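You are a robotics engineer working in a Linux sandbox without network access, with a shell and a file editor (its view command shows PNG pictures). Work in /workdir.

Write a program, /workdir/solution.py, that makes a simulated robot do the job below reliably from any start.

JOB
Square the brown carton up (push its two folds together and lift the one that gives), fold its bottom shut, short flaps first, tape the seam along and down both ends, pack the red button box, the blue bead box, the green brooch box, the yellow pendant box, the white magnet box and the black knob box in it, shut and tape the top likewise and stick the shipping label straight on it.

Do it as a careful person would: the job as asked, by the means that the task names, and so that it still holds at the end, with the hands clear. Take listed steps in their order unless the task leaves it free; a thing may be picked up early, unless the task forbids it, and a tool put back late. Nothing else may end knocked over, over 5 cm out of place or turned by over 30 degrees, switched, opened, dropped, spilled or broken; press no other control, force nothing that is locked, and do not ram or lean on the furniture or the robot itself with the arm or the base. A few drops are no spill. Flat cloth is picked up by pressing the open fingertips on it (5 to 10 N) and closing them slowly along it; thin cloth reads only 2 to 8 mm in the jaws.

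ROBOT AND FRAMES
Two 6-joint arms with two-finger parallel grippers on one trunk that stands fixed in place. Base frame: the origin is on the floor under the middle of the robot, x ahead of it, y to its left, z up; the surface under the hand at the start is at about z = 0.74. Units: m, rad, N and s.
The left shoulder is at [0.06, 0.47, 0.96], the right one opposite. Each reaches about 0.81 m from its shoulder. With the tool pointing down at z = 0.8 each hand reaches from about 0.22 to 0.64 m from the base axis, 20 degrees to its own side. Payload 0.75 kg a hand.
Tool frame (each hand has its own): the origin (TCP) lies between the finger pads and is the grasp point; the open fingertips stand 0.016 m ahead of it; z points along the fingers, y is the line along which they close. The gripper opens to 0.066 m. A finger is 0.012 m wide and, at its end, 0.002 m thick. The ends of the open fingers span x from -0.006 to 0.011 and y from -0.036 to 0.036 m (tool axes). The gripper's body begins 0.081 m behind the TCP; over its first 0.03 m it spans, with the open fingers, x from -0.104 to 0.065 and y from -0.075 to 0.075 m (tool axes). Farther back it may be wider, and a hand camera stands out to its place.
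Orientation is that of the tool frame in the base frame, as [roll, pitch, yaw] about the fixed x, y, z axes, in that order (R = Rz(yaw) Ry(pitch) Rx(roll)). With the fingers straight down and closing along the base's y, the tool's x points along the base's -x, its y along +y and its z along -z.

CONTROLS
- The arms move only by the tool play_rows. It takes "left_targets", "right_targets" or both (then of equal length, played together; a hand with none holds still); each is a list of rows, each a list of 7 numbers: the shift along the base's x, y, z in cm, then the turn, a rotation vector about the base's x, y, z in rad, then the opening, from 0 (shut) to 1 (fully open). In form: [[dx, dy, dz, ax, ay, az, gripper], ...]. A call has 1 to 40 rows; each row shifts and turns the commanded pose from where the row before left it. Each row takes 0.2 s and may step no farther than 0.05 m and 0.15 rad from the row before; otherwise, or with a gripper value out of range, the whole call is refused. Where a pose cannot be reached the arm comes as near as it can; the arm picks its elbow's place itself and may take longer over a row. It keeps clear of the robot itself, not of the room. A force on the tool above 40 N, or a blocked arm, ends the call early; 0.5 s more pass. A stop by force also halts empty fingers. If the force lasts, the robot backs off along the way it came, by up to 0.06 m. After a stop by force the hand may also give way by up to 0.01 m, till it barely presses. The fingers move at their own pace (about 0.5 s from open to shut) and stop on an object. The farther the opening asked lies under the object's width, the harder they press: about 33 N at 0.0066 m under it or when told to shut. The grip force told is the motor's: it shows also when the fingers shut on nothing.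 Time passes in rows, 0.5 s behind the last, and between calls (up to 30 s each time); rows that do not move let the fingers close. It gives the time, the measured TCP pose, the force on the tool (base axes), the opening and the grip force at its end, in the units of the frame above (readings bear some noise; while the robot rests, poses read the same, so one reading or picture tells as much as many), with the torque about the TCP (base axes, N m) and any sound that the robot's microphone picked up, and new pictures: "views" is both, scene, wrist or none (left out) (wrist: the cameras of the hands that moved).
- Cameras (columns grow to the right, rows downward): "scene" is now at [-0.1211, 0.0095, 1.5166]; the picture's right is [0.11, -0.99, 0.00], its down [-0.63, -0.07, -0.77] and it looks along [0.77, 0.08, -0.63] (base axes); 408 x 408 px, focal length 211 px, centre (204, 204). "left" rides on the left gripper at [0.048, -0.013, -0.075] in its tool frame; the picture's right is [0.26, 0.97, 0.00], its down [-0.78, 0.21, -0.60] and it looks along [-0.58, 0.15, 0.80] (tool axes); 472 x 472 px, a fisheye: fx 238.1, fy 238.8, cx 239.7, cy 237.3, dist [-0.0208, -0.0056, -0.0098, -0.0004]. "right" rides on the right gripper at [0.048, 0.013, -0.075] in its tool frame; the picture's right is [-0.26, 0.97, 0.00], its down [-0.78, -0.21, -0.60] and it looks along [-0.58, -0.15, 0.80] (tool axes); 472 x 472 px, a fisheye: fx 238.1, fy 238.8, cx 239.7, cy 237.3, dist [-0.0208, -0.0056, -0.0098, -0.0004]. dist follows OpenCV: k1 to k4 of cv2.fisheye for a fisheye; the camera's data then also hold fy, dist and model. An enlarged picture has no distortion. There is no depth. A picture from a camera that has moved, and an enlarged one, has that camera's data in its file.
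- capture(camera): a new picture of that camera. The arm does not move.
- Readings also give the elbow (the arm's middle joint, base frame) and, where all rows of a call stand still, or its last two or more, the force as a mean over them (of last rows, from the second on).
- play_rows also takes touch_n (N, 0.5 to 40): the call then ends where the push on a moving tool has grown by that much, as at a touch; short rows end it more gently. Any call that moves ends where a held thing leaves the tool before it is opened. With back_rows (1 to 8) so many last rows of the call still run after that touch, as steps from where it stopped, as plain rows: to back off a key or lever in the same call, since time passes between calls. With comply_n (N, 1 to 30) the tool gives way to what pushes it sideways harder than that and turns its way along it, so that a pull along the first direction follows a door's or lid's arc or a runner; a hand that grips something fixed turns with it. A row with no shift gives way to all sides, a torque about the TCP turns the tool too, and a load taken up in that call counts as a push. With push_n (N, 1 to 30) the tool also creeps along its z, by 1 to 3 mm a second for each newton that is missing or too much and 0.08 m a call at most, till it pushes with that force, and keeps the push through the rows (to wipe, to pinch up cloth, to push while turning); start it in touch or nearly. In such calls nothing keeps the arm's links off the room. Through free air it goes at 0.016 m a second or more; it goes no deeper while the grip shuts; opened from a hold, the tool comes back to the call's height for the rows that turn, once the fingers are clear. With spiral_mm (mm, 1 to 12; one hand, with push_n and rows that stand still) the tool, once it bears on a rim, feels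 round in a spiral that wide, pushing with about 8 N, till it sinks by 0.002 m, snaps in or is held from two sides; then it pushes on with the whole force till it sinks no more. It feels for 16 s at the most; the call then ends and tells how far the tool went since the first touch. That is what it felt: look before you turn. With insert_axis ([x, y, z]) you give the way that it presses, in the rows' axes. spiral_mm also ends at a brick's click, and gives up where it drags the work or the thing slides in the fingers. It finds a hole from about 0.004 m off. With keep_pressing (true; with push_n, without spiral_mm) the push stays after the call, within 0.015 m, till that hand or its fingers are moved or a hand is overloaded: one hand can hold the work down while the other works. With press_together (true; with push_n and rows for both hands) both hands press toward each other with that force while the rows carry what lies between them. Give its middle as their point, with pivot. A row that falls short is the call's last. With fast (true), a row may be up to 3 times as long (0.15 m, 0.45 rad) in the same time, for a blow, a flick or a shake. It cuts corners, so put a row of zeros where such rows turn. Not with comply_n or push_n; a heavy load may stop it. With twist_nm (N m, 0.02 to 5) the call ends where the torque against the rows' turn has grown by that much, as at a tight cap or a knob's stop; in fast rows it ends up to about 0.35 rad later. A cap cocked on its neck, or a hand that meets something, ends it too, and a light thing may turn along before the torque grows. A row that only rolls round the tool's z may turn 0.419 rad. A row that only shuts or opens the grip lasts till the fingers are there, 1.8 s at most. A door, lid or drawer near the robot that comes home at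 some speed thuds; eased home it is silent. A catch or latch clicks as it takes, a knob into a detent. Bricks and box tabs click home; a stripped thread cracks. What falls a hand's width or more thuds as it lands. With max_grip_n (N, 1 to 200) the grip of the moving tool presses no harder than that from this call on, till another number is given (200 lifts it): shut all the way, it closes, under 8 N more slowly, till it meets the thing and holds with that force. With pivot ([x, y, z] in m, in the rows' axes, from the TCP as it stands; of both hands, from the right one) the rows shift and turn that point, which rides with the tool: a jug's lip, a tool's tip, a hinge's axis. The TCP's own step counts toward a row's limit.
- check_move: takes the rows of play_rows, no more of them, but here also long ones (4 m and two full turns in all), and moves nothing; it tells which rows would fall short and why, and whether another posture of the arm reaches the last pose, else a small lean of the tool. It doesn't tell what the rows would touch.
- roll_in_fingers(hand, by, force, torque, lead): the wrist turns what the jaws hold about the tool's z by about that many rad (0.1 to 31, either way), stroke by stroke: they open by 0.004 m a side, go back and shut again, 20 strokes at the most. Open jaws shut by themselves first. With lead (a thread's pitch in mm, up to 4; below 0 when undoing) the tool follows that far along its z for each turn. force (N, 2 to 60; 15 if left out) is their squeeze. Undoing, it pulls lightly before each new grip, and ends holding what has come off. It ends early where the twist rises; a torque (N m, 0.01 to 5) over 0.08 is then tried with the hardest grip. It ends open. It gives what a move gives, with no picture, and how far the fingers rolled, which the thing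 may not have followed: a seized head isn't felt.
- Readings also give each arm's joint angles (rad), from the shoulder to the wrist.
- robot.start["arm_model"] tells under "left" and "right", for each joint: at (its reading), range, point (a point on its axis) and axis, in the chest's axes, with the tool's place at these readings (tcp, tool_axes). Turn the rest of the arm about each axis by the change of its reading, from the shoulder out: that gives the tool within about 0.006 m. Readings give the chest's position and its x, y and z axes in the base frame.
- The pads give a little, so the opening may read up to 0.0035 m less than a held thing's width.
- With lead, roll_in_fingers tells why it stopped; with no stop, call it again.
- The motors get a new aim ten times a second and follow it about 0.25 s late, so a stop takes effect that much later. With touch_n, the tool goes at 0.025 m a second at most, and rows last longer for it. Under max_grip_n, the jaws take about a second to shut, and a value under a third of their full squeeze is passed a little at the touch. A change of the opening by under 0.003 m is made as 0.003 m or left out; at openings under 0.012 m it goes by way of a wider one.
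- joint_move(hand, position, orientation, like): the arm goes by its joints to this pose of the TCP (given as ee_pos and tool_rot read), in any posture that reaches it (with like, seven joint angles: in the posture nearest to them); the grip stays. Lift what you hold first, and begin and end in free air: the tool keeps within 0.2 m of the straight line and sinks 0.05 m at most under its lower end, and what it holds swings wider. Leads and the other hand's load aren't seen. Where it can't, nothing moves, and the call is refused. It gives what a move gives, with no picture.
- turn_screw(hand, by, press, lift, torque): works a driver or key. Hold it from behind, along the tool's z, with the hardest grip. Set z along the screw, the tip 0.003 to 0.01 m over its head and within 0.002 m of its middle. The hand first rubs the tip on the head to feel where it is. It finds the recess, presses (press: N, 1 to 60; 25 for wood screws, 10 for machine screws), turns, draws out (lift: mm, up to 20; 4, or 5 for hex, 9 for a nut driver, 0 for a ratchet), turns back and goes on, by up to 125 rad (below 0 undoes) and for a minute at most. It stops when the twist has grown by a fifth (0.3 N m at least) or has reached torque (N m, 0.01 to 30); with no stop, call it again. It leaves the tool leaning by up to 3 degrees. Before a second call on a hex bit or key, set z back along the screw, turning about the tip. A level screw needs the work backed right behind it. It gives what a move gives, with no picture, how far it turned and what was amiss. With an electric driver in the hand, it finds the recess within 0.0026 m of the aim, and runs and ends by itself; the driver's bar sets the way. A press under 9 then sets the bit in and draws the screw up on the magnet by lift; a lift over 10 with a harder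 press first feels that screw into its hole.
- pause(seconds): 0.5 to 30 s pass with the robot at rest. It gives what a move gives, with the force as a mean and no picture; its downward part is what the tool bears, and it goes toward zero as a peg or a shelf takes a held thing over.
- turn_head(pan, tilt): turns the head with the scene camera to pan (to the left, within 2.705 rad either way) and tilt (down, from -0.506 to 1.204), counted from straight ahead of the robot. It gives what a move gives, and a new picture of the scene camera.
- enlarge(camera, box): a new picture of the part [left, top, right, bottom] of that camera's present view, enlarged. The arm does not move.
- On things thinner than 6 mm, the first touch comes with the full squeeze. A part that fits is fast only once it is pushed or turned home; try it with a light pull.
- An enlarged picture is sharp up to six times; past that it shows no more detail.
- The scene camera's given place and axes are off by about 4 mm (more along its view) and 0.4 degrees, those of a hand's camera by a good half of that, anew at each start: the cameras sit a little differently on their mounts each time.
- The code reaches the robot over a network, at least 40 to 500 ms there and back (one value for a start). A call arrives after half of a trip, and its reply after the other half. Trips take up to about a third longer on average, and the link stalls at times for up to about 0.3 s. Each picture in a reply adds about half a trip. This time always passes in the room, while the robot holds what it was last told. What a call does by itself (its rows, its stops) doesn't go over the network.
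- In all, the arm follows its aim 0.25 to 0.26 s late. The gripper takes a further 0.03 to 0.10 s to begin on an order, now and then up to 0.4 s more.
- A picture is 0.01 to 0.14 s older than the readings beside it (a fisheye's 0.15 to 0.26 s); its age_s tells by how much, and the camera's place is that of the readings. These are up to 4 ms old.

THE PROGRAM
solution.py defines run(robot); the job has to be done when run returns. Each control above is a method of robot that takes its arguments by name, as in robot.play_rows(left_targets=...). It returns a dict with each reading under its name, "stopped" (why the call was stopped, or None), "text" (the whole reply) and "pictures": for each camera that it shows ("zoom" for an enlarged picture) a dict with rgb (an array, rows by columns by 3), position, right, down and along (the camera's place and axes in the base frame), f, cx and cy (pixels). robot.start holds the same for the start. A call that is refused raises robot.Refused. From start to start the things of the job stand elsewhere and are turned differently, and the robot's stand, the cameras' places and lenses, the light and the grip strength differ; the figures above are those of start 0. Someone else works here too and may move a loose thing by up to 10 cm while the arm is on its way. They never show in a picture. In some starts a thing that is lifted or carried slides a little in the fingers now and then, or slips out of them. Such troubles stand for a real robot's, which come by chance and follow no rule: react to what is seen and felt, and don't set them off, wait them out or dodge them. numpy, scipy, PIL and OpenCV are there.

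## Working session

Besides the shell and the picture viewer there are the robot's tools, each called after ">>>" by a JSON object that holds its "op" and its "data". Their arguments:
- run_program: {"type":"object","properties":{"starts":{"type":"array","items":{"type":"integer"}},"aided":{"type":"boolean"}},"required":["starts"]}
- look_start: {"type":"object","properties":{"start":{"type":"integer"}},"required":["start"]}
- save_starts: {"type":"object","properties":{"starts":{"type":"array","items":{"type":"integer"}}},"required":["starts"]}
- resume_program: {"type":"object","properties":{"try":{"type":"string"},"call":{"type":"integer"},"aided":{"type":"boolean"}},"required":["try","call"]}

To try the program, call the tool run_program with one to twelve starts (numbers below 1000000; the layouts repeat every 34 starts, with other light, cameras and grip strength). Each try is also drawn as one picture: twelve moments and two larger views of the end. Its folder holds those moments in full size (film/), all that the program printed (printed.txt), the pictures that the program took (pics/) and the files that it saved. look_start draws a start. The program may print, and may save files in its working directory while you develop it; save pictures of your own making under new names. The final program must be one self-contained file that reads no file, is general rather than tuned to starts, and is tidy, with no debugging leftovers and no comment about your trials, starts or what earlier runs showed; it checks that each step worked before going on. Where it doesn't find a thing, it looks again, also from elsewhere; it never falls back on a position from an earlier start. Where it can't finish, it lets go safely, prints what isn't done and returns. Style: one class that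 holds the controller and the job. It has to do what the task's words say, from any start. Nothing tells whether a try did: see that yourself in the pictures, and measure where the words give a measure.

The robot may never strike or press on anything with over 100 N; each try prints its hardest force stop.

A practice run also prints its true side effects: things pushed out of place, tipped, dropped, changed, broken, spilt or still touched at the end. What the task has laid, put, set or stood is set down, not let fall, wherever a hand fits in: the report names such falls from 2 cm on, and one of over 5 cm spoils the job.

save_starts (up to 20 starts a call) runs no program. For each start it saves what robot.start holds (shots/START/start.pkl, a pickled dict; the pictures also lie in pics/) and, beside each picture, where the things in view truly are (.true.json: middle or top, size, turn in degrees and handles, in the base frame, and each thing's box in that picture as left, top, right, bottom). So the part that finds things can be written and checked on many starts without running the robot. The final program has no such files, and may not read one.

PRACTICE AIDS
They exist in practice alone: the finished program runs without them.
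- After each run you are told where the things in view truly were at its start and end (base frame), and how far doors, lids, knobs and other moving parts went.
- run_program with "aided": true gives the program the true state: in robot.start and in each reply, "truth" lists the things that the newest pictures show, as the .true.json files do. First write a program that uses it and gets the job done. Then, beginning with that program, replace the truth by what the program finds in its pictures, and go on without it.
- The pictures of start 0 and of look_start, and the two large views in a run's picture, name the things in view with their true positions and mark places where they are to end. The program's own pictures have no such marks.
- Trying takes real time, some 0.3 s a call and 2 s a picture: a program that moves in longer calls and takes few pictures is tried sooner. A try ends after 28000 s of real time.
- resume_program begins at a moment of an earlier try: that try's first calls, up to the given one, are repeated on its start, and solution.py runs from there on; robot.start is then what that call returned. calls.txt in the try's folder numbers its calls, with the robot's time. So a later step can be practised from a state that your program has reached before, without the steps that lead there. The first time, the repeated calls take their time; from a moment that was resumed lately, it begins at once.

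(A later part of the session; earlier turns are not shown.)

```bash
cd /workdir && sed -n 1,380p src/f_job.py
```

```text
    # ------------------------------------------------------------ squaring the carton up

    def slide_flat(self, goal):
        """Drag the flat carton under the fingertips till it lies square to the robot at a goal."""
        def fingers(t, height):
            phi = self.carton.phi + t * (90 - self.carton.phi)
            middle = self.carton.centre + t * (goal - self.carton.centre) + (TABLE + height) * UP
            return [tip_corner(middle + 0.105 * s * level_axes(phi)[0], aim(phi + 90 + 90 * s, 15)) for s in (1, -1)]

        top = WIDTH * sin(self.carton.theta)
        self.approach_carton(lambda: fingers(0, top + 0.075))
        self.arrive(*fingers(0, top + 0.035))
        self.push_both([fingers(t, 0.007) for t in np.linspace(0, 1.08, 5)], step=0.008)
        self.move(*fingers(1, top + 0.075))
        self.find_carton(centre=goal, phi=90, slack=0.04, theta_slack=30 * (top > 0.025))

    def on_folds(self, theta, squeeze, start, goal, lift=0.0, slid=0.0):
        """Waypoints that hold the two folds with the carton opened to an angle.

        The left hand stands on the table till the carton rocks on its lower edge, which keeps
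        the push level; from then on the carton slides from a start to a goal."""
        t = np.clip((theta - 68) / 50, slid, 1)
        phi = start.phi + t * (90 - start.phi)
        u = level_axes(phi)[0]
        edge = ((1 - t) * (start.centre + WIDTH / 2 * cos(start.theta) * u) + t * goal - LENGTH / 2 * u
                + (TABLE + CARD + lift) * UP)
        rock = max(0, theta - 60) / 2
        left = edge + LENGTH * (cos(rock) * u + sin(rock) * UP) - 0.002 * UP
        right = edge + WIDTH * (sin(theta - rock) * UP - cos(theta - rock) * u)
        inward, left_share = unit(right - left), min(squeeze / 2, 0.008 + rock / 5000)
        return (tip_corner(left + left_share * inward, aim(phi + 180, min(45, 15 + 1.5 * rock))),
                tip_corner(right - (squeeze - left_share) * inward, aim(phi, 15 + min(theta, 90) / 3)))

    def crack_open(self, goal, aim_off):
        """Push the folds together and lift the right one; if the carton gives, open it all the way."""
        def fingers(squeeze, lift=0.0):
            left, right = self.on_folds(self.carton.theta, squeeze, self.carton, goal, lift)
            return (left[0] + 0.004 * (squeeze < 0) * UP, *left[1:]), (right[0] + aim_off * UP, *right[1:])

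        self.approach_carton(lambda: fingers(-0.024, 0.07))
        start = self.carton
        self.arrive(*fingers(-0.024, 0.016))
        for squeeze in (-0.021, -0.014, -0.008, -0.003):
            self.move(*fingers(squeeze), step=0.006, touching=(LEFT,))
        with suppress(RuntimeError):
            self.push(*fingers(0.014), step=0.004)
            self.push_both([self.on_folds(start.theta + more, squeeze, start, goal)
                            for more, squeeze in ((8, 0.026), (18, 0.03), (28, 0.026))], step=0.008)
        left, right = (position + axes @ vec(-0.006, 0, 0.016) for position, axes in map(self.pose, SIDE))
        theta = np.degrees(np.arcsin(np.clip((right[2] - TABLE - CARD) / WIDTH, 0, 1)))
        centre = left - (LENGTH + WIDTH * cos(theta)) / 2 * level_axes(start.phi)[0]
        self.find_carton(centre=centre * vec(1, 1, 0), theta=theta, theta_slack=90)
        if self.carton.theta > start.theta + 18:
            self.overbend(start, goal)
        else:
            self.move_both([self.on_folds(theta, -0.03, start, goal, lift) for lift in (0.005, 0.07)], step=0.012)

    def overbend(self, start, goal):
        """Bend the creases well past square, so that the carton springs back to just short of square."""
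        self.push_both([self.on_folds(theta, 0.022, start, goal) for theta in np.linspace(self.carton.theta + 10, 133, 10)])
        self.reading = self.robot.pause(seconds=6)
        self.push_both([self.on_folds(theta, 0.012, start, goal, slid=1) for theta in (120, 105, 90)])
        self.move_both([self.on_folds(90, squeeze, start, goal, lift, 1) for squeeze, lift in ((-0.08, 0.015), (-0.1, 0.08))])
        self.carton = changed(self.carton, centre=goal, phi=90, theta=80)

    def plan_spots(self):
        """Choose where to work between the two boards; returns a place for the flat carton, short of the tape roll."""
        left = min(box.centre[1] for box in self.boxes.values()) - 0.055
        right = (self.gun.centre + rot_z(self.gun.phi) @ vec(-0.075, 0.067, 0))[1]
        self.spot = vec(np.clip(self.gun.centre[0] - 0.1, 0.385, 0.4), np.clip(-0.005, right + 0.133, left - 0.143), 0)
        self.packing_spot = vec(0.365, min(0.05, left - 0.125), 0)
        return vec(max(0.345, self.gun.centre[0] - 0.085), (left + right) / 2, 0)

    def square_up(self):
        flat_place = self.plan_spots()
        goal = vec(0.455, np.clip(0.02, flat_place[1] - 0.04, flat_place[1] + 0.02), 0)
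        aims = [0.0, 0.0015, -0.0015, 0.003, -0.003] * 2
        for _ in range(14):
            start = self.carton
            if start.theta > 62:
                return
            astray = max(norm((start.centre - flat_place) * (0.6, 1, 0)) / 0.009, abs(start.phi - 90) / 4)
            if start.theta < 30 and astray > (1 if start.theta < 10 else 3):
                self.slide_flat(flat_place)
            elif aims:
                self.crack_open(goal, aims.pop(0))
                self.step_aside(LEFT, RIGHT)
                self.find_carton(slack=0.04, theta_slack=90)
        raise RuntimeError('the carton does not open')

    def stand_up(self):
        """Stand the carton bottom up by its upper flap, which the right hand keeps hold of."""
        def flap_grip(back=0.0, lift=0.0):
            centre, axes, _ = carton_blocks(self.carton)[4 + FAR_FLAP]
            tool = rot_z(self.carton.phi - 90) @ rot_y(-90) @ aim(90, 30)
            return centre + axes @ vec(-0.04, 0.008, 0) - back * tool[:, 2] + lift * UP, tool, 0.6

        if self.carton.stance != LYING:
            return
        self.square_up()
        self.approach_carton(lambda: (None, flap_grip(0.07, 0.03)))
        self.arrive(right=flap_grip(0.055))
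        self.arrive(right=flap_grip())
        self.pinch_card(RIGHT)
        carton, (grip, tool, _) = self.carton, flap_grip()
        lever = grip - carton.centre - (TABLE + CARD + WIDTH / 2 * sin(carton.theta)) * UP

        def raised(t, lift):
            swing = rot_y(90 * t) @ rot_z(t * (90 - carton.phi))
            height = TABLE + WIDTH / 2 * cos(90 * t) + (FLAP + HEIGHT / 2) * sin(90 * t) + lift
            return carton.centre + t * (self.spot - carton.centre) + height * UP + swing @ lever, swing @ tool, 0

        self.carton = changed(carton, stance=INVERTED, centre=self.spot, phi=90)
        self.move(right=[raised(t, 0.025 * min(1, 3 * t)) for t in np.arange(1, 7) / 6], step=0.015)
        self.push(right=raised(1, 0.002), step=0.008)
        # A new grip lets the carton settle, in case it has slid in the fingers.
        self.grip(RIGHT, 0.3)
        self.pinch_card(RIGHT)
        self.push(right=(self.pose(RIGHT)[0] - 0.002 * UP, None, None))
        self.find_carton(slack=0.03, theta_slack=12)

    # ------------------------------------------------------------ shutting an end

    def holds_card(self, hand):
        return 0.001 < self.width(hand) < 0.012

    def pinch_card(self, hand):
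        self.grip(hand, 0)
        if not self.holds_card(hand):
            raise RuntimeError(f'the {hand} hand missed the flap')

    def on_flap(self, flap, angle, radius, off, aside=0.0):
        """The point at a radius from a flap's hinge and `off` its outer face, were it folded in by an angle."""
        u, v = level_axes(self.carton.phi)
        out, along = ((-v, u), (u, v), (v, u), (-u, v))[flap]
        hinge = (self.carton.centre + ((LENGTH if flap % 2 else WIDTH) - CARD) / 2 * out
                 + (RIM[self.carton.stance] - flap % 2 * CARD) * UP)
        return (hinge + aside * along + radius * (cos(angle) * UP - sin(angle) * out)
                + (CARD + off) * (cos(angle) * out + sin(angle) * UP))

    def crease_left_flap(self):
        """With the far flap held, bend the left flap far in; that also pushes the carton square.

        The push is high up and close to the held wall, so that the flap gives before the walls do."""
        v = level_axes(self.carton.phi)[1]
        skew = max(0, WIDTH * cos(self.carton.theta))
        far_wall = carton_blocks(self.carton)[FAR_FLAP][0] * vec(1, 1, 0)
        self.carton = changed(self.carton, centre=far_wall - (WIDTH + CARD) / 2 * v, theta=90)
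        aside = (self.pose(RIGHT)[0] - self.carton.centre) @ v - np.clip(0.005 + 0.7 * skew, 0.016, 0.04)

        def fingers(angle, radius, off=0.0):
            return tip(self.on_flap(LEFT_FLAP, angle, radius, off, aside), aim(self.carton.phi + 205, 45), 0)

        self.travel(left=fingers(0, 0.12, 0.04))
        self.arrive(left=fingers(0, 0.062, 0.03))
        self.push(left=[fingers(angle, np.interp(angle, (65, 108), (0.062, 0.044))) for angle in range(0, 109, 12)],
                  step=0.008, hold=5)
        self.move(left=[fingers(angle, 0.045, 0.01) for angle in (75, 45)] + [fingers(10, 0.12, 0.03)])
        self.find_carton(flaps=[self.carton.flaps[NEAR_FLAP], 55, self.carton.flaps[FAR_FLAP], 0], theta_slack=10, flap_slack=25)
        if self.carton.flaps[LEFT_FLAP] < 47:
            raise RuntimeError('the left flap does not fold')

    def fold_flaps(self):
        """With the far flap held, fold the short flaps down and lay the far flap over them.

        The left hand grips the near flap so deep that its inner finger holds the left flap down,
        and leans it over both short flaps while the right hand goes from the right to the far flap.
        The right hand then holds the carton down, as it may cling to the left hand's finger."""
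        if not self.holds_card(RIGHT):
            self.straighten_flaps()
        self.crease_left_flap()
        phi, rest = self.carton.phi, min(0, self.carton.flaps[NEAR_FLAP])
        u, v = level_axes(phi)
        hinge = self.on_flap(NEAR_FLAP, 0, 0, -CARD)
        grip, tool, _ = tip(hinge + 0.066 * u + 0.002 * (UP - v), aim(phi + 180, 45), 0)
        edge = grip + FLAP * (cos(rest) * UP + sin(rest) * v)
        self.arrive(left=(edge + 0.035 * UP + 0.03 * u, tool, 0.6))
        self.push(left=[(edge - 0.018 * UP + 0.02 * u, None, 0.6), (grip + 0.05 * UP + 0.015 * u, None, 0.5)])
        if self.short_by(LEFT) > 0.012:
            raise RuntimeError('the left hand does not get over the near flap')
        self.push(left=[(grip + 0.025 * UP, None, 0.45), (grip, None, 0.45)])
        self.pinch_card(LEFT)
        self.withdraw(RIGHT, 0.6)

        def near(angle):
            swing = turned(np.radians(angle) * u)
            return hinge + swing @ (grip - hinge), swing @ tool, 0

        def right(angle, radius, off=0.0, aside=-0.025):
            return tip(self.on_flap(RIGHT_FLAP, angle, radius, off + 0.003, aside), aim(phi, 45), 0.4)

        def far(angle, radius, off=0.0):
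            flare = FLAP * sin(max(0, -angle))
            return tip(self.on_flap(FAR_FLAP, max(0, angle), radius, off + flare + 0.004, -0.048), aim(phi, 45), 0)

        self.travel(right=right(0, 0.12, 0.04))
        self.arrive(right=right(0, 0.055, 0.025))
        self.push(right=[right(angle, 0.055 - min(angle, 75) / 4400) for angle in range(0, 106, 15)]
                  + [right(105, 0.038, 0, 0.015)])
        self.push(left=[near(angle) for angle in (10, 20, 30, 40, 50)])
        self.move(right=[right(60, 0.05, 0.02, 0.015), right(20, 0.09, 0.04, 0.015)], step=0.015)
        behind = far(rest, 0.055, 0.022)
        self.arrive(right=[(behind[0] + lift * UP - back * u, *behind[1:])
                           for lift, back in ((0.065, 0.09), (0.045, 0.03), (0, 0))])
        self.push(right=[far(angle, 0.055 - max(angle, 0) / 9000) for angle in np.linspace(rest, 100, 10)])
        self.push(left=[near(angle) for angle in (40, 30, 20)])
        self.grip(LEFT, 0.4)
        self.move(left=(near(20)[0] + turned(np.radians(20) * u) @ (0.1 * UP + 0.04 * u), None, None))
        self.move(right=[far(angle, 0.05, 0.005) for angle in (75, 45, 25)] + [far(15, 0.1, 0.03)])
        self.carton = changed(self.carton, flaps=[20, 85, 47, 85])
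        self.step_aside(LEFT, RIGHT)
        self.find_carton(flap_slack=30)
        if self.carton.flaps[FAR_FLAP] < 25 or min(self.carton.flaps[LEFT_FLAP], self.carton.flaps[RIGHT_FLAP]) < 66:
            raise RuntimeError('the far flap does not stay over the short flaps')

    def carton_at(self, spot, phi, leeway):
        return norm(self.carton.centre - spot) < 0.015 * leeway and abs(self.carton.phi - phi) < 5 * leeway

    def shift_carton(self, spot, phi, leeway=1):
        """Slide the standing carton to a spot and turn it, held by two opposite corners that are within reach."""
        def fingers(t, off, lift=0.0):
            heading = self.carton.phi + t * (phi - self.carton.phi)
            u, v = level_axes(heading)
            middle = self.carton.centre + t * (spot - self.carton.centre) + (RIM[self.carton.stance] - 0.032 + lift) * UP
            corner = (LENGTH / 2 + lift) * u + WIDTH / 2 * diagonal * v + (off - 0.033) * unit(u + diagonal * v)
            return [tip(middle + s * corner, turned(stretch * vec(-s, -1, 0)) @ aim(heading + 90 + 90 * s - 45 * diagonal, 25), 1)
                    for s in (1, -1)]

        def within_reach(t):
            return all(self.ease_at(hand, *place[:2]) > 0.2
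                       for places in (fingers(t, 0), fingers(t, 0.04, 0.04)) for hand, place in zip(SIDE, places))

        for _ in range(5):
            if self.carton_at(spot, phi, leeway):
                return
            ways = []
            for stretch, diagonal in product((0, 0.25), (1, -1)):
                ways.append((list(takewhile(within_reach, np.linspace(0, 1, 9))), stretch, diagonal))
            way, stretch, diagonal = max(ways, key=lambda entry: len(entry[0]))
            if len(way) < 2:
                break
            self.approach_carton(lambda: fingers(0, 0.04, 0.04))
            self.arrive(*fingers(0, 0.03))
            self.push_both([fingers(t, -0.004) for t in way])
            self.move_both([fingers(way[-1], 0.035), fingers(way[-1], 0.04, 0.04)])
            self.carton = changed(self.carton, centre=self.carton.centre + way[-1] * (spot - self.carton.centre),
                                  phi=self.carton.phi + way[-1] * (phi - self.carton.phi))
            self.step_aside(LEFT, RIGHT)
            self.find_carton()
        raise RuntimeError('the carton does not go to its place')

    def shut_end(self):
        """Turn the carton for taping and crease both long flaps down together."""
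        def fingers(angle, radius, off=0.0):
            phi = self.carton.phi
            return (tip(self.on_flap(FAR_FLAP, angle, radius, off, 0.005), aim(phi + 135, 47), 0),
                    tip(self.on_flap(NEAR_FLAP, angle, radius, off, -0.005), aim(phi - 55, 45), 0))

        self.shift_carton(self.spot, TAPING_HEADING)
        self.approach_carton(lambda: fingers(10, 0.11, 0.04))
        self.arrive(*fingers(10, 0.055, 0.02))
        self.push_both([fingers(angle, 0.055 - angle / 6400) for angle in range(15, 91, 15)]
                       + [fingers(90, 0.041, -0.008)], hold=10)
        self.move_both([fingers(75, 0.045), fingers(55, 0.05), fingers(35, 0.06, 0.02), fingers(20, 0.09, 0.05)],
                       step=0.015)
        self.carton = changed(self.carton, flaps=[47, 87, 47, 87])
        self.step_aside(LEFT, RIGHT)
        self.find_carton(flap_slack=35)
        if min(self.carton.flaps[NEAR_FLAP], self.carton.flaps[FAR_FLAP]) < 36:
            raise RuntimeError('the long flaps do not fold')

    # ------------------------------------------------------------ taping

    def holding_gun(self, origin, axes):
        """Waypoint that puts the held gun at a place."""
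        tool = axes @ self.held_gun.axes.T
        return origin - tool @ self.held_gun.origin, tool, 0

    def fetch_gun(self):
        def handle(back):
            grip = self.gun.centre + axes_of(self.gun) @ GUN_GRIP
            tool = max((axes_of(self.gun) @ aim(0, lean, 180) for lean in (GUN_LEAN[self.carton.stance], 20)),
                       key=lambda axes: min(0.4, self.ease_at(RIGHT, grip, axes)))
            return grip - back * tool[:, 2], tool, 0.7

        if self.held_gun:
            self.return_gun()
        if self.gun_home:
            self.recover_gun()
        self.shift_carton(self.spot, TAPING_HEADING, 1.5)
        self.approach(self.gun, RIGHT, lambda: handle(0.07))
        self.grip_gun(*handle(0))
        self.gun_home = self.gun_home or changed(self.gun)
        self.travel(right=[(handle(0)[0] + 0.09 * UP, handle(0)[1], 0), *self.gun_swing()])
        self.settle_gun()

    def grip_gun(self, position, tool, opening):
        self.arrive(right=(position - 0.05 * tool[:, 2], tool, opening))
        self.arrive(right=(position, tool, opening), step=0.012)
        self.grip(RIGHT, 0)
        if not 0.018 < self.width(RIGHT) < 0.034:
            raise RuntimeError('the hand missed the handle of the tape gun')
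        position, tool = self.pose(RIGHT)
        self.note_held_gun(SimpleNamespace(origin=(self.gun.centre - position) @ tool, axes=tool.T @ axes_of(self.gun)))

    def plan_regrip(self):
        """A grip on the fallen gun's handle, and the same with the gun on its board and as near the right way as can be."""
        def waypoint(gun, grip):
            return gun.centre + axes_of(gun) @ vec(-0.06, GUN_GRIP[1], 0), axes_of(gun) @ grip, 0.8

        def fits(gun, grip):
            return self.fitness(RIGHT, waypoint(gun, grip), obstacles + blocks_of(gun)[1:]) > 0.5

        obstacles, home = self.obstacles(but=self.gun), self.gun_home
        grips = [rot_x(side) @ aim(0, lean, flip)
                 for lean, side, flip in product((35, 15, 55, -5, -25), range(0, 360, 90), (180, 0))]
        grips = [grip for grip in grips if fits(self.gun, grip)]
        for roll, turn in product((0, 35, -35, 105, -105, 180), (0, 30, -30, 60, -60, 150, -150, 180)):
            goal = resting(changed(home, centre=home.centre + vec(-0.025, 0.01, 0), phi=home.phi + turn, rest=rot_x(roll)), BOARD)
            if clearance(skin(blocks_of(goal)), obstacles) > 0.01:
                for grip in (grip for grip in grips if fits(goal, grip)):
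                    return waypoint(self.gun, grip), waypoint(goal, grip), goal
        return None

    def recover_gun(self):
        """Bring the fallen gun back to its board and roll it right side up there, a part of the way with each grip.

        Its nose sags in such a grip, so it is lifted high and laid down nose first."""
        for _ in range(6):
            if self.gun.lost_at is not None:
                self.find_fallen(self.gun, RIGHT)
            if (norm(self.gun.centre - self.gun_home.centre) < 0.07
                    and norm(turn_of(axes_of(self.gun) @ axes_of(self.gun_home).T)) < 0.6):
                return
            if not self.plan_regrip():
                self.shift_carton(self.packing_spot, 90)
            if not (plan := self.plan_regrip()):
                break
            (start, tool, opening), (end, end_tool, _), goal = plan
            self.travel(right=(start - 0.07 * tool[:, 2], tool, opening))
            self.gun.lost_at = self.gun.centre
            self.grip_gun(start, tool, opening)
            inward = unit((self.arms[RIGHT].shoulder - start) * vec(1, 1, 0))
            self.move(right=(start + 0.17 * UP + 0.04 * inward, None, None))
            self.travel(right=(end + 0.17 * UP + 0.06 * axes_of(goal)[:, 0], end_tool, 0))
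            self.push(right=[(end + lift * UP, None, None) for lift in (0.06, 0.004)])
            self.gun = changed(goal, lost_at=goal.centre)
            self.note_held_gun(None)
            self.withdraw(RIGHT, 1, 0.1)
            self.move(right=(self.arms[RIGHT].position + 0.08 * UP, None, None))
        raise RuntimeError('the tape gun has slipped out and cannot be taken up again')

    def settle_gun(self):
        """If the gun has sagged in the fingers, push it back with the left hand while it hangs nose down."""
        wanted = GUN_LEAN[self.carton.stance]
        grip = vec(0.4, -0.03, 1.19)

        def finger(off):
            return tip(grip + rot_z(55) @ vec(0.02 + off, -0.024, -0.108), aim(-100, 60), 0)

        for further in (0.0, 0.006, 0.012, None):
            self.find_held_gun()
            if np.degrees(np.arcsin(self.held_gun.axes[2, 0])) < wanted + 6:
                return
            if further is not None:
                self.travel(right=(grip, aim(55, 90 - wanted), 0))
                self.travel(left=finger(0.08))
                self.push(left=finger(-further), step=0.008, hold=1)
                self.move(left=finger(0.08))
                self.travel(right=self.gun_swing()[1])
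        raise RuntimeError('the tape gun sits askew in the hand')

    def gun_swing(self):
        """Waypoints on which the gun turns between lying level and hanging nose down."""
        y = min(self.gun_home.centre[1], self.spot[1] - 0.25)
        return (vec(0.46, y, 1.0), aim(45, 45, -80), 0), (vec(0.48, y + 0.05, 1.12), aim(55, 65), 0)

    def note_held_gun(self, held):
        arm, self.held_gun = self.arms[RIGHT], held
        arm.laden, arm.load = bool(held), gun_blocks(held.origin, held.axes) if held else []
```

```bash
cd /workdir && sed -n 380,739p src/f_job.py; cat src/z_tail.py
```

```text
        arm.laden, arm.load = bool(held), gun_blocks(held.origin, held.axes) if held else []

    def return_gun(self):
        def home(lift):
            return self.holding_gun(self.gun_home.centre + lift * UP, axes_of(self.gun_home) @ rot_y(-3))

        self.travel(right=[*self.gun_swing()[::-1], home(0.09), home(0.02)])
        self.push(right=home(0.002))
        self.gun, self.gun_home = self.gun_home, None
        self.note_held_gun(None)
        self.withdraw(RIGHT, 0.7, 0.1)

    def roller_at(self, along, height, tilt, aside=0.0):
        """Waypoint that puts the gun's roller over the seam, with the nose down and tilted back."""
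        u, v = level_axes(self.carton.phi)
        nose = -cos(tilt) * UP - sin(tilt) * u
        axes = np.c_[nose, np.cross(-v, nose), -v]
        return self.holding_gun(self.on_top(along, aside, height) - axes @ GUN_ROLLER, axes)

    def on_top(self, along, aside, height):
        u, v = level_axes(self.carton.phi)
        return self.carton.centre + along * u + aside * v + (RIM[self.carton.stance] + 0.003 + height) * UP

    def hold_top(self, along, aside, heading, lean, opening=1):
        tool = aim(self.carton.phi + heading, lean)
        self.travel(left=tip(self.on_top(along, aside, 0.08), tool, opening))
        self.arrive(left=tip(self.on_top(along, aside, 0.06), tool, opening))
        self.push(left=tip(self.on_top(along, aside, -0.011), tool, opening), step=0.008)

    def let_go_of_top(self):
        self.move(left=[(self.arms[LEFT].position + 0.05 * UP, None, None),
                        tip(self.on_top(0.02, 0.15, 0.09), aim(self.carton.phi + 120, 35), 1)])

    def lay_tape(self):
        """Roll one strip up the far end, along the seam and down the near end, and tear it off.

        The left hand holds the carton down, always out of the gun's way. Tape is heard to rip
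        off the roll as it is laid, and to snap where it is cut."""
        def roll(*places):
            self.push(right=[self.roller_at(*place) for place in places], step=0.006, turn=0.06)

        if not (self.held_gun and self.carton_at(self.spot, TAPING_HEADING, 2)):
            self.fetch_gun()
        self.approach_carton(lambda: (None, self.roller_at(-0.15, 0.03, -8, -0.07)))
        if not self.carton_at(self.spot, TAPING_HEADING, 2):
            raise RuntimeError('the carton has left its place')
        self.find_held_gun()
        self.hold_top(0.07, 0, 180, 30)
        self.carton = changed(self.carton, flaps=[90] * 4)
        self.move(right=[self.roller_at(-0.135, -0.02, -8, -0.01), self.roller_at(-0.135, -0.06, -8)], step=0.015)
        self.move(right=self.roller_at(-0.127, -0.049, -8), step=0.004)
        self.heard = ''
        roll((-0.088, -0.045, -8), (-0.088, -0.032, -8))
        started, self.heard = 'rip' in self.heard, ''
        roll((-0.088, -0.004, -8), (-0.09, 0.022, -8))
        self.move(right=self.roller_at(-0.097, 0.018, -8))
        snug = self.width(RIGHT)
        roll((-0.097, -0.018, -10, -0.005), (-0.01, -0.018, -12, -0.005))
        # Pressed down, the gun twists and prises the jaws apart, and its roller runs ahead by as much.
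        end = 0.093 - 9 * np.clip(self.width(RIGHT) - snug, 0, 0.003)
        self.let_go_of_top()
        self.hold_top(-0.055, 0.057, 102, 47, 0)
        roll((0.05, -0.018, -12, -0.005), (end, -0.018, -5, -0.005))
        self.move(right=[self.roller_at(end, 0.018, -5)] + [self.roller_at(0.105, 0.018, t) for t in (15, 35, 59)])
        self.let_go_of_top()
        with suppress(RuntimeError):
            self.find_held_gun()
        self.find_carton()
        self.hold_top(-0.03, 0.01, 120, 35)
        self.arrive(right=[self.roller_at(0.128, 0.015, 59), self.roller_at(0.128, -0.016, 59)], step=0.008)
        roll((0.1, -0.02, 59), (0.088, -0.026, 59), (0.088, -0.03, 59))
        whole = 'snap' not in self.heard
        roll((0.088, -0.048, 58))
        self.move(right=[self.roller_at(*place) for place in (
            (0.11, -0.048, 57), (0.133, -0.046, 56, -0.03), (0.145, -0.035, 52, -0.09), (0.135, 0.04, 30, -0.13),
            (0.05, 0.1, 0, -0.15))], step=0.015)
        self.let_go_of_top()
        self.travel(right=self.gun_swing()[1])
        self.find_carton()
        if not (started and whole and self.tape_is_on()):
            raise RuntimeError('the tape does not cover the seam and both ends')

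    # ------------------------------------------------------------ turning the carton over

    def roll_over(self, spot, depth, height, overhang, hold_at, **outcome):
        """Lift the carton by its end walls and tip it a quarter turn toward the robot, onto a spot.

        Depth and height include the open flaps, which put its middle `overhang` behind that of the walls.
        The hands turn only till the carton tips on by itself."""
        def fingers(angle, off, lift=0.0):
            t = min(1, angle / 70)
            facing = rot_z((self.carton.phi - 90) * (1 - t))
            start = self.carton.centre + overhang * level_axes(self.carton.phi)[1]
            behind = t * (depth * cos(max(angle, 70)) + height * (1 - sin(max(angle, 70)))) / 2
            middle = (start + t * (spot - start)
                      + vec(behind, 0, TABLE + (depth * sin(angle) + height * cos(angle)) / 2 + lift))
            return [tip(middle + facing @ rot_y(-angle) @ vec(hold_at[0], s * (0.11 + off), hold_at[1]),
                        facing @ rot_y(45 - min(angle, 55)) @ aim(-90 * s, 35, -90 * s), 0) for s in (1, -1)]

        self.approach_carton(lambda: fingers(0, 0.05, 0.04))
        self.arrive(*fingers(0, 0.02))
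        self.push(*fingers(0, -0.008), step=0.008, hold=1)
        try:
            self.push_both([fingers(angle, -0.008, 0.015) for angle in (0, 15, 30, 45, 60)])
            self.push_both([fingers(70, -0.008, 0.003), fingers(80, -0.008), fingers(90, -0.008, -0.003)], step=0.008)
            self.move_both([fingers(90, 0.025), fingers(90, 0.06, 0.06)])
        finally:
            self.carton = changed(self.carton, phi=90, **outcome)
        self.find_carton(slack=0.04)

    def lay_on_side(self):
        if self.carton.stance == INVERTED:
            self.shift_carton(self.spot, 90)
            self.roll_over(self.spot, WIDTH, HEIGHT + FLAP + CARD, 0, (0.03, 0.026),
                           stance=LYING, centre=self.spot - vec(FLAP / 2, 0, 0))

    def set_upright(self):
        if self.carton.stance == LYING:
            self.roll_over(self.packing_spot, HEIGHT + FLAP + CARD, WIDTH, FLAP / 2, (-0.004, 0.045),
                           stance=UPRIGHT, centre=self.packing_spot, flaps=[0] * 4)

    # ------------------------------------------------------------ packing

    def spread_flaps(self):
        """Bend the long flaps outward to make room for the hand."""
        def fingers(angle, radius, off=0.0):
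            return [tip(self.on_flap(flap, -angle, radius, -2 * CARD - off), aim(self.carton.phi + heading, 30), 0)
                    for flap, heading in ((FAR_FLAP, 180), (NEAR_FLAP, 0))]

        self.shift_carton(self.packing_spot, 90)
        self.approach_carton(lambda: fingers(0, 0.12, 0.018))
        self.arrive(*fingers(0, 0.055, 0.018))
        self.push_both([fingers(angle, 0.055 - angle / 9000) for angle in np.linspace(0, 85, 7)])
        self.move_both([fingers(60, 0.05), fingers(34, 0.05, 0.005), fingers(20, 0.05, 0.02), fingers(0, 0.12, 0.018)])
        self.carton = changed(self.carton, flaps=[-33, 0, -33, 0])
        self.step_aside(LEFT, RIGHT)
        self.find_carton(flap_slack=35)
        if max(self.carton.flaps[NEAR_FLAP], self.carton.flaps[FAR_FLAP]) > -20:
            raise RuntimeError('the long flaps do not stay spread')

    def grip_on_box(self, box, heading):
        """How fit the best grip on a box is, and that grip: it leans as near a heading as there is room for."""
        headings = sorted((abs(wrap(heading_of(side) - heading - 90)) + 200 * abs(side[2]), heading_of(side) - 90)
                          for side in (*axes_of(box).T, *-axes_of(box).T) if abs(side[2]) < 0.6)
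        grips = [(box.centre + 0.011 * UP, aim(heading, lean) @ rot_x(aside), 1)
                 for lean, aside in ((20, 0), (5, 0), (40, 0), (20, 20), (20, -20)) for _, heading in headings]
        obstacles = self.obstacles(but=box)
        return max(((self.fitness(LEFT, grip, obstacles), grip) for grip in grips), key=lambda entry: entry[0])

    def pick_box(self, box, heading):
        def over(lift):
            position, tool, _ = self.grip_on_box(box, heading)[1]
            return position + lift * UP, tool, 1

        self.approach(box, LEFT, lambda: over(0.07))
        self.arrive(left=over(0.035))
        self.move(left=over(0), step=0.006)
        self.grip(LEFT, 0, force=15)
        self.check_held(box)
        position, tool = box.grip = self.pose(LEFT)
        self.held_box, self.arms[LEFT].load = box, placed(blocks_of(box), -position @ tool, tool.T)
        self.move(left=(position + 0.12 * UP, None, None))
        self.check_held(box)

    def check_held(self, box):
        if not 0.028 < self.width(LEFT) < 0.058:
            raise RuntimeError(f'the {box.name} is not in the hand')

    def let_go_of_box(self, opening):
        self.held_box, self.arms[LEFT].load = None, []
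        self.grip(LEFT, opening)

    def put_box_back(self):
        position, tool = self.held_box.grip
        self.travel(left=(position + 0.07 * UP, tool, None))
        self.push(left=(position + 0.002 * UP, None, None))
        self.let_go_of_box(1)
        self.move(left=(position + 0.1 * UP, None, None))

    def pack_box(self, name):
        """Set a box on the carton's floor; in the end places it leans so that the hand clears the short flap."""
        index = list(BOXES).index(name)
        column, row = (1, -1, 0)[index % 3], 1 if index < 3 else -1

        def slot(rise, high=False):
            u, v = level_axes(self.carton.phi)
            leaning = turned(np.radians((11 if high else 22) * column) * v)
            tool = aim(self.carton.phi - 180 + 90 * row, 5 if high and row < 0 else 20)
            place = (self.carton.centre + 0.056 * column * u + (0.036 - 0.003 * (rise > 0)) * row * v
                     + (TABLE + 0.038 + 0.0077 * abs(column)) * UP)
            return place + rise * (UP - 0.16 * column * u), leaning @ tool, None

        box, heading = self.boxes[name], 45 * row - 45
        if box.lost_at is not None:
            self.find_fallen(box, LEFT)
            inside = np.abs((box.centre - self.carton.centre) @ np.c_[level_axes(self.carton.phi)]) < (LENGTH / 2, WIDTH / 2)
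            if inside.all() and not self.grip_on_box(box, heading)[0]:
                return print(f'The {name} slipped into the carton, where the hand cannot get at it.')
        elif not self.carton_at(self.packing_spot, 90, 2.5):
            if self.held_box:
                self.put_box_back()
            self.shift_carton(self.packing_spot, 90)
        if not self.held_box:
            self.pick_box(box, heading)
        self.approach_carton(lambda: (slot(0.175, high=True), None))
        self.arrive(left=slot(0.08))
        for rise in (0.03, 0.015, 0):
            self.push(left=slot(rise))
            if self.pose(LEFT)[0][2] > slot(rise)[0][2] + 0.012:
                break
        self.check_held(box)
        self.let_go_of_box(0.88)
        self.boxes[name] = resting(loose(name, slot(0)[0], self.carton.phi), TABLE + 2 * CARD)
        self.move(left=[slot(0.06), slot(0.175, high=True)], step=0.02)

    def straighten_flaps(self):
        """Bring both long flaps upright; the right hand keeps hold of the far one."""
        def fingers(spread, height, opening):
            u, v = level_axes(self.carton.phi)
            return [(self.carton.centre + s * (0.015 + height / 2) * u + (RIM[self.carton.stance] + height) * UP
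                     - s * (WIDTH / 2 - 0.052 * spread * sin(self.carton.flaps[flap])) * v,
                     aim(self.carton.phi + 90 + 90 * s, 30), opening) for s, flap in ((1, NEAR_FLAP), (-1, FAR_FLAP))]

        self.shift_carton(self.spot if self.carton.stance == INVERTED else self.packing_spot, 90, 1.7)
        self.approach_carton(lambda: fingers(1, 0.13, 0.85))
        self.arrive(*fingers(1, 0.1, 0.85))
        self.push_both([fingers(1, 0.053, 0.85), fingers(0.55, 0.051, 0.4), fingers(0, 0.05, 0)], step=0.01)
        self.pinch_card(RIGHT)
        self.grip(LEFT, 0.7)
        self.move(left=fingers(0.2, 0.13, 0.7)[0])
        self.find_carton(flaps=list(self.carton.flaps * vec(0.4, 1, 0, 1)), flap_slack=15)

    # ------------------------------------------------------------ labelling

    @staticmethod
    def at_label_corner(centre, phi, back=0.0, opening=0.0):
        tool = aim(phi + 70, 78, 90)
        return centre + rot_z(phi) @ vec(-0.052, -0.03, 0) - back * tool[:, 2], tool, opening

    def fetch_label(self):
        """Pinch the label by a free corner and pull it off its feeder."""
        def corner(out, up, *more):
            return self.at_label_corner(self.label.centre + rot_z(self.label.phi) @ vec(-out, 0, up), self.label.phi, *more)

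        self.shift_carton(vec(0.415, *self.spot[1:]), TAPING_HEADING)
        self.approach(self.label, RIGHT, lambda: corner(0, 0.01, 0.07, 0.3))
        self.arrive(right=corner(0, 0, 0.04, 0.3))
        self.arrive(right=corner(0, 0, 0, 0.3), step=0.01)
        self.grip(RIGHT, 0)
        self.move(right=[corner(0.04, 0.012), corner(0.07, 0.07)], step=0.01)
        self.move(right=corner(0.04, 0.17))
        if fit_loose(self.scene_look(self.label.centre, 0.15), self.label, 0.004):
            raise RuntimeError('the label stays on its feeder')
        self.arms[RIGHT].load = [block((-0.01, -0.001, 0), (0.01, 0.001, 0.02))]

    def lay_label(self):
        """Lay the label lengthwise on the top, far end first, and hold it down while the fingers leave it."""
        def over_carton(along, height):
            return self.at_label_corner(self.on_top(along, LABEL_ASIDE, height), self.carton.phi - 180)

        if self.arms[RIGHT].load:
            self.approach_carton(lambda: (None, over_carton(-0.01, 0.13)))
            self.arrive(right=over_carton(-0.01, 0.07))
            self.move(right=[over_carton(-0.008, 0.04), over_carton(0, 0.008)], step=0.006)
            self.arms[RIGHT].load = []
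            spot = self.on_top(-0.02, LABEL_ASIDE, 0)
            self.travel(left=self.dabbing(spot, 0.05))
            self.push(left=self.dabbing(spot, -0.008), step=0.008)
            self.withdraw(RIGHT, 0.2, 0.04)
            self.move(right=(self.arms[RIGHT].position + 0.08 * UP, None, None))
            self.move(left=self.dabbing(spot, 0.05))

    def dabbing(self, point, height):
        return tip(point + height * UP, aim(self.carton.phi + 120, 30), 0)

    def label_on_top(self):
        self.step_aside(LEFT, RIGHT)
        self.find_carton()
        expected = loose(LABEL, self.on_top(0, LABEL_ASIDE, 0), self.carton.phi)
        label = fit_loose(self.scene_look(expected.centre, 0.16), expected, 0.07)
        if not label:
            raise RuntimeError('the label is not on the carton')
        return label

    def dab_label(self):
        label = self.label_on_top()
        spots = [label.centre + rot_z(label.phi) @ vec(along, aside, 0)
                 for along, aside in ((0.015, 0), (0.042, 0.022), (0.042, -0.022), (-0.042, -0.022), (-0.042, 0.022))]
        self.travel(left=self.dabbing(spots[0], 0.05))
        for spot in spots:
            self.push(left=[self.dabbing(spot, height) for height in (0.02, -0.008, -0.008, 0.02)], step=0.01)
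        self.move(left=self.dabbing(spots[-1], 0.05))
        if abs(wrap(self.label_on_top().phi - self.carton.phi, 180)) > 8:
            raise RuntimeError('the label sits crooked')

    # ------------------------------------------------------------ the job

    def free_hands(self):
        """Lift the hands off their work; they keep what they still carry."""
        for hand, arm in self.arms.items():
            if self.width(hand) < 0.01 and (self.held_box if hand == LEFT else self.held_gun):
                self.note_loss(hand)
            with suppress(RuntimeError):
                self.push(**{hand: (*self.pose(hand), None)})
                if not arm.load:
                    self.grip(hand, min(1, self.width(hand) / FULL_OPENING + 0.3))
            with suppress(RuntimeError):
                self.move(**{hand: (arm.position + 0.09 * UP, None, None)}, step=0.015)
        for hand in SIDE:
            with suppress(RuntimeError):
                self.step_aside(hand)

    def note_loss(self, hand):
        if hand == LEFT:
            self.held_box.lost_at = self.pose(hand)[0]
            self.held_box, self.arms[hand].load = None, []
        else:
            self.gun.lost_at = self.pose(hand)[0]
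            self.note_held_gun(None)

    def attempt(self, action, tries=3):
        """Do an action; after a mishap free the hands, see how the carton stands now and try again."""
        for tries_left in reversed(range(tries)):
            before = self.carton
            try:
                return action()
            except RuntimeError:
                self.free_hands()
                if not tries_left:
                    raise
            if before:
                self.seek_carton(self.carton, before)

    def steps(self):
        """Each part of the job with its actions."""
        shutting, taping = [self.fold_flaps, self.shut_end], [self.fetch_gun, self.lay_tape, self.return_gun]
        return [('find the things', [self.calibrate, self.survey]),
                ('square the carton up', [self.square_up]),
                ('fold the bottom shut', [self.stand_up, *shutting]),
                ('tape the bottom', taping),
                ('turn the carton over', [self.lay_on_side, self.set_upright, self.spread_flaps]),
                *[(f'pack the {name}', [lambda name=name: self.pack_box(name)]) for name in BOXES],
                ('fold the top shut', shutting),
                ('tape the top', taping),
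                ('stick the label on', [self.fetch_label, self.lay_label, self.dab_label])]

    def do_job(self):
        steps = self.steps()
        try:
            while steps:
                for action in steps[0][1]:
                    self.attempt(action)
                del steps[0]
        except (RuntimeError, self.robot.Refused) as error:
            print(f'Stopped: {error}. Not done: {"; ".join(name for name, _ in steps)}.')
            with suppress(RuntimeError, self.robot.Refused):
                if self.held_gun:
                    self.return_gun()
                if self.held_box:
                    self.put_box_back()


def run(robot):
    CartonPacker(robot).do_job()
```

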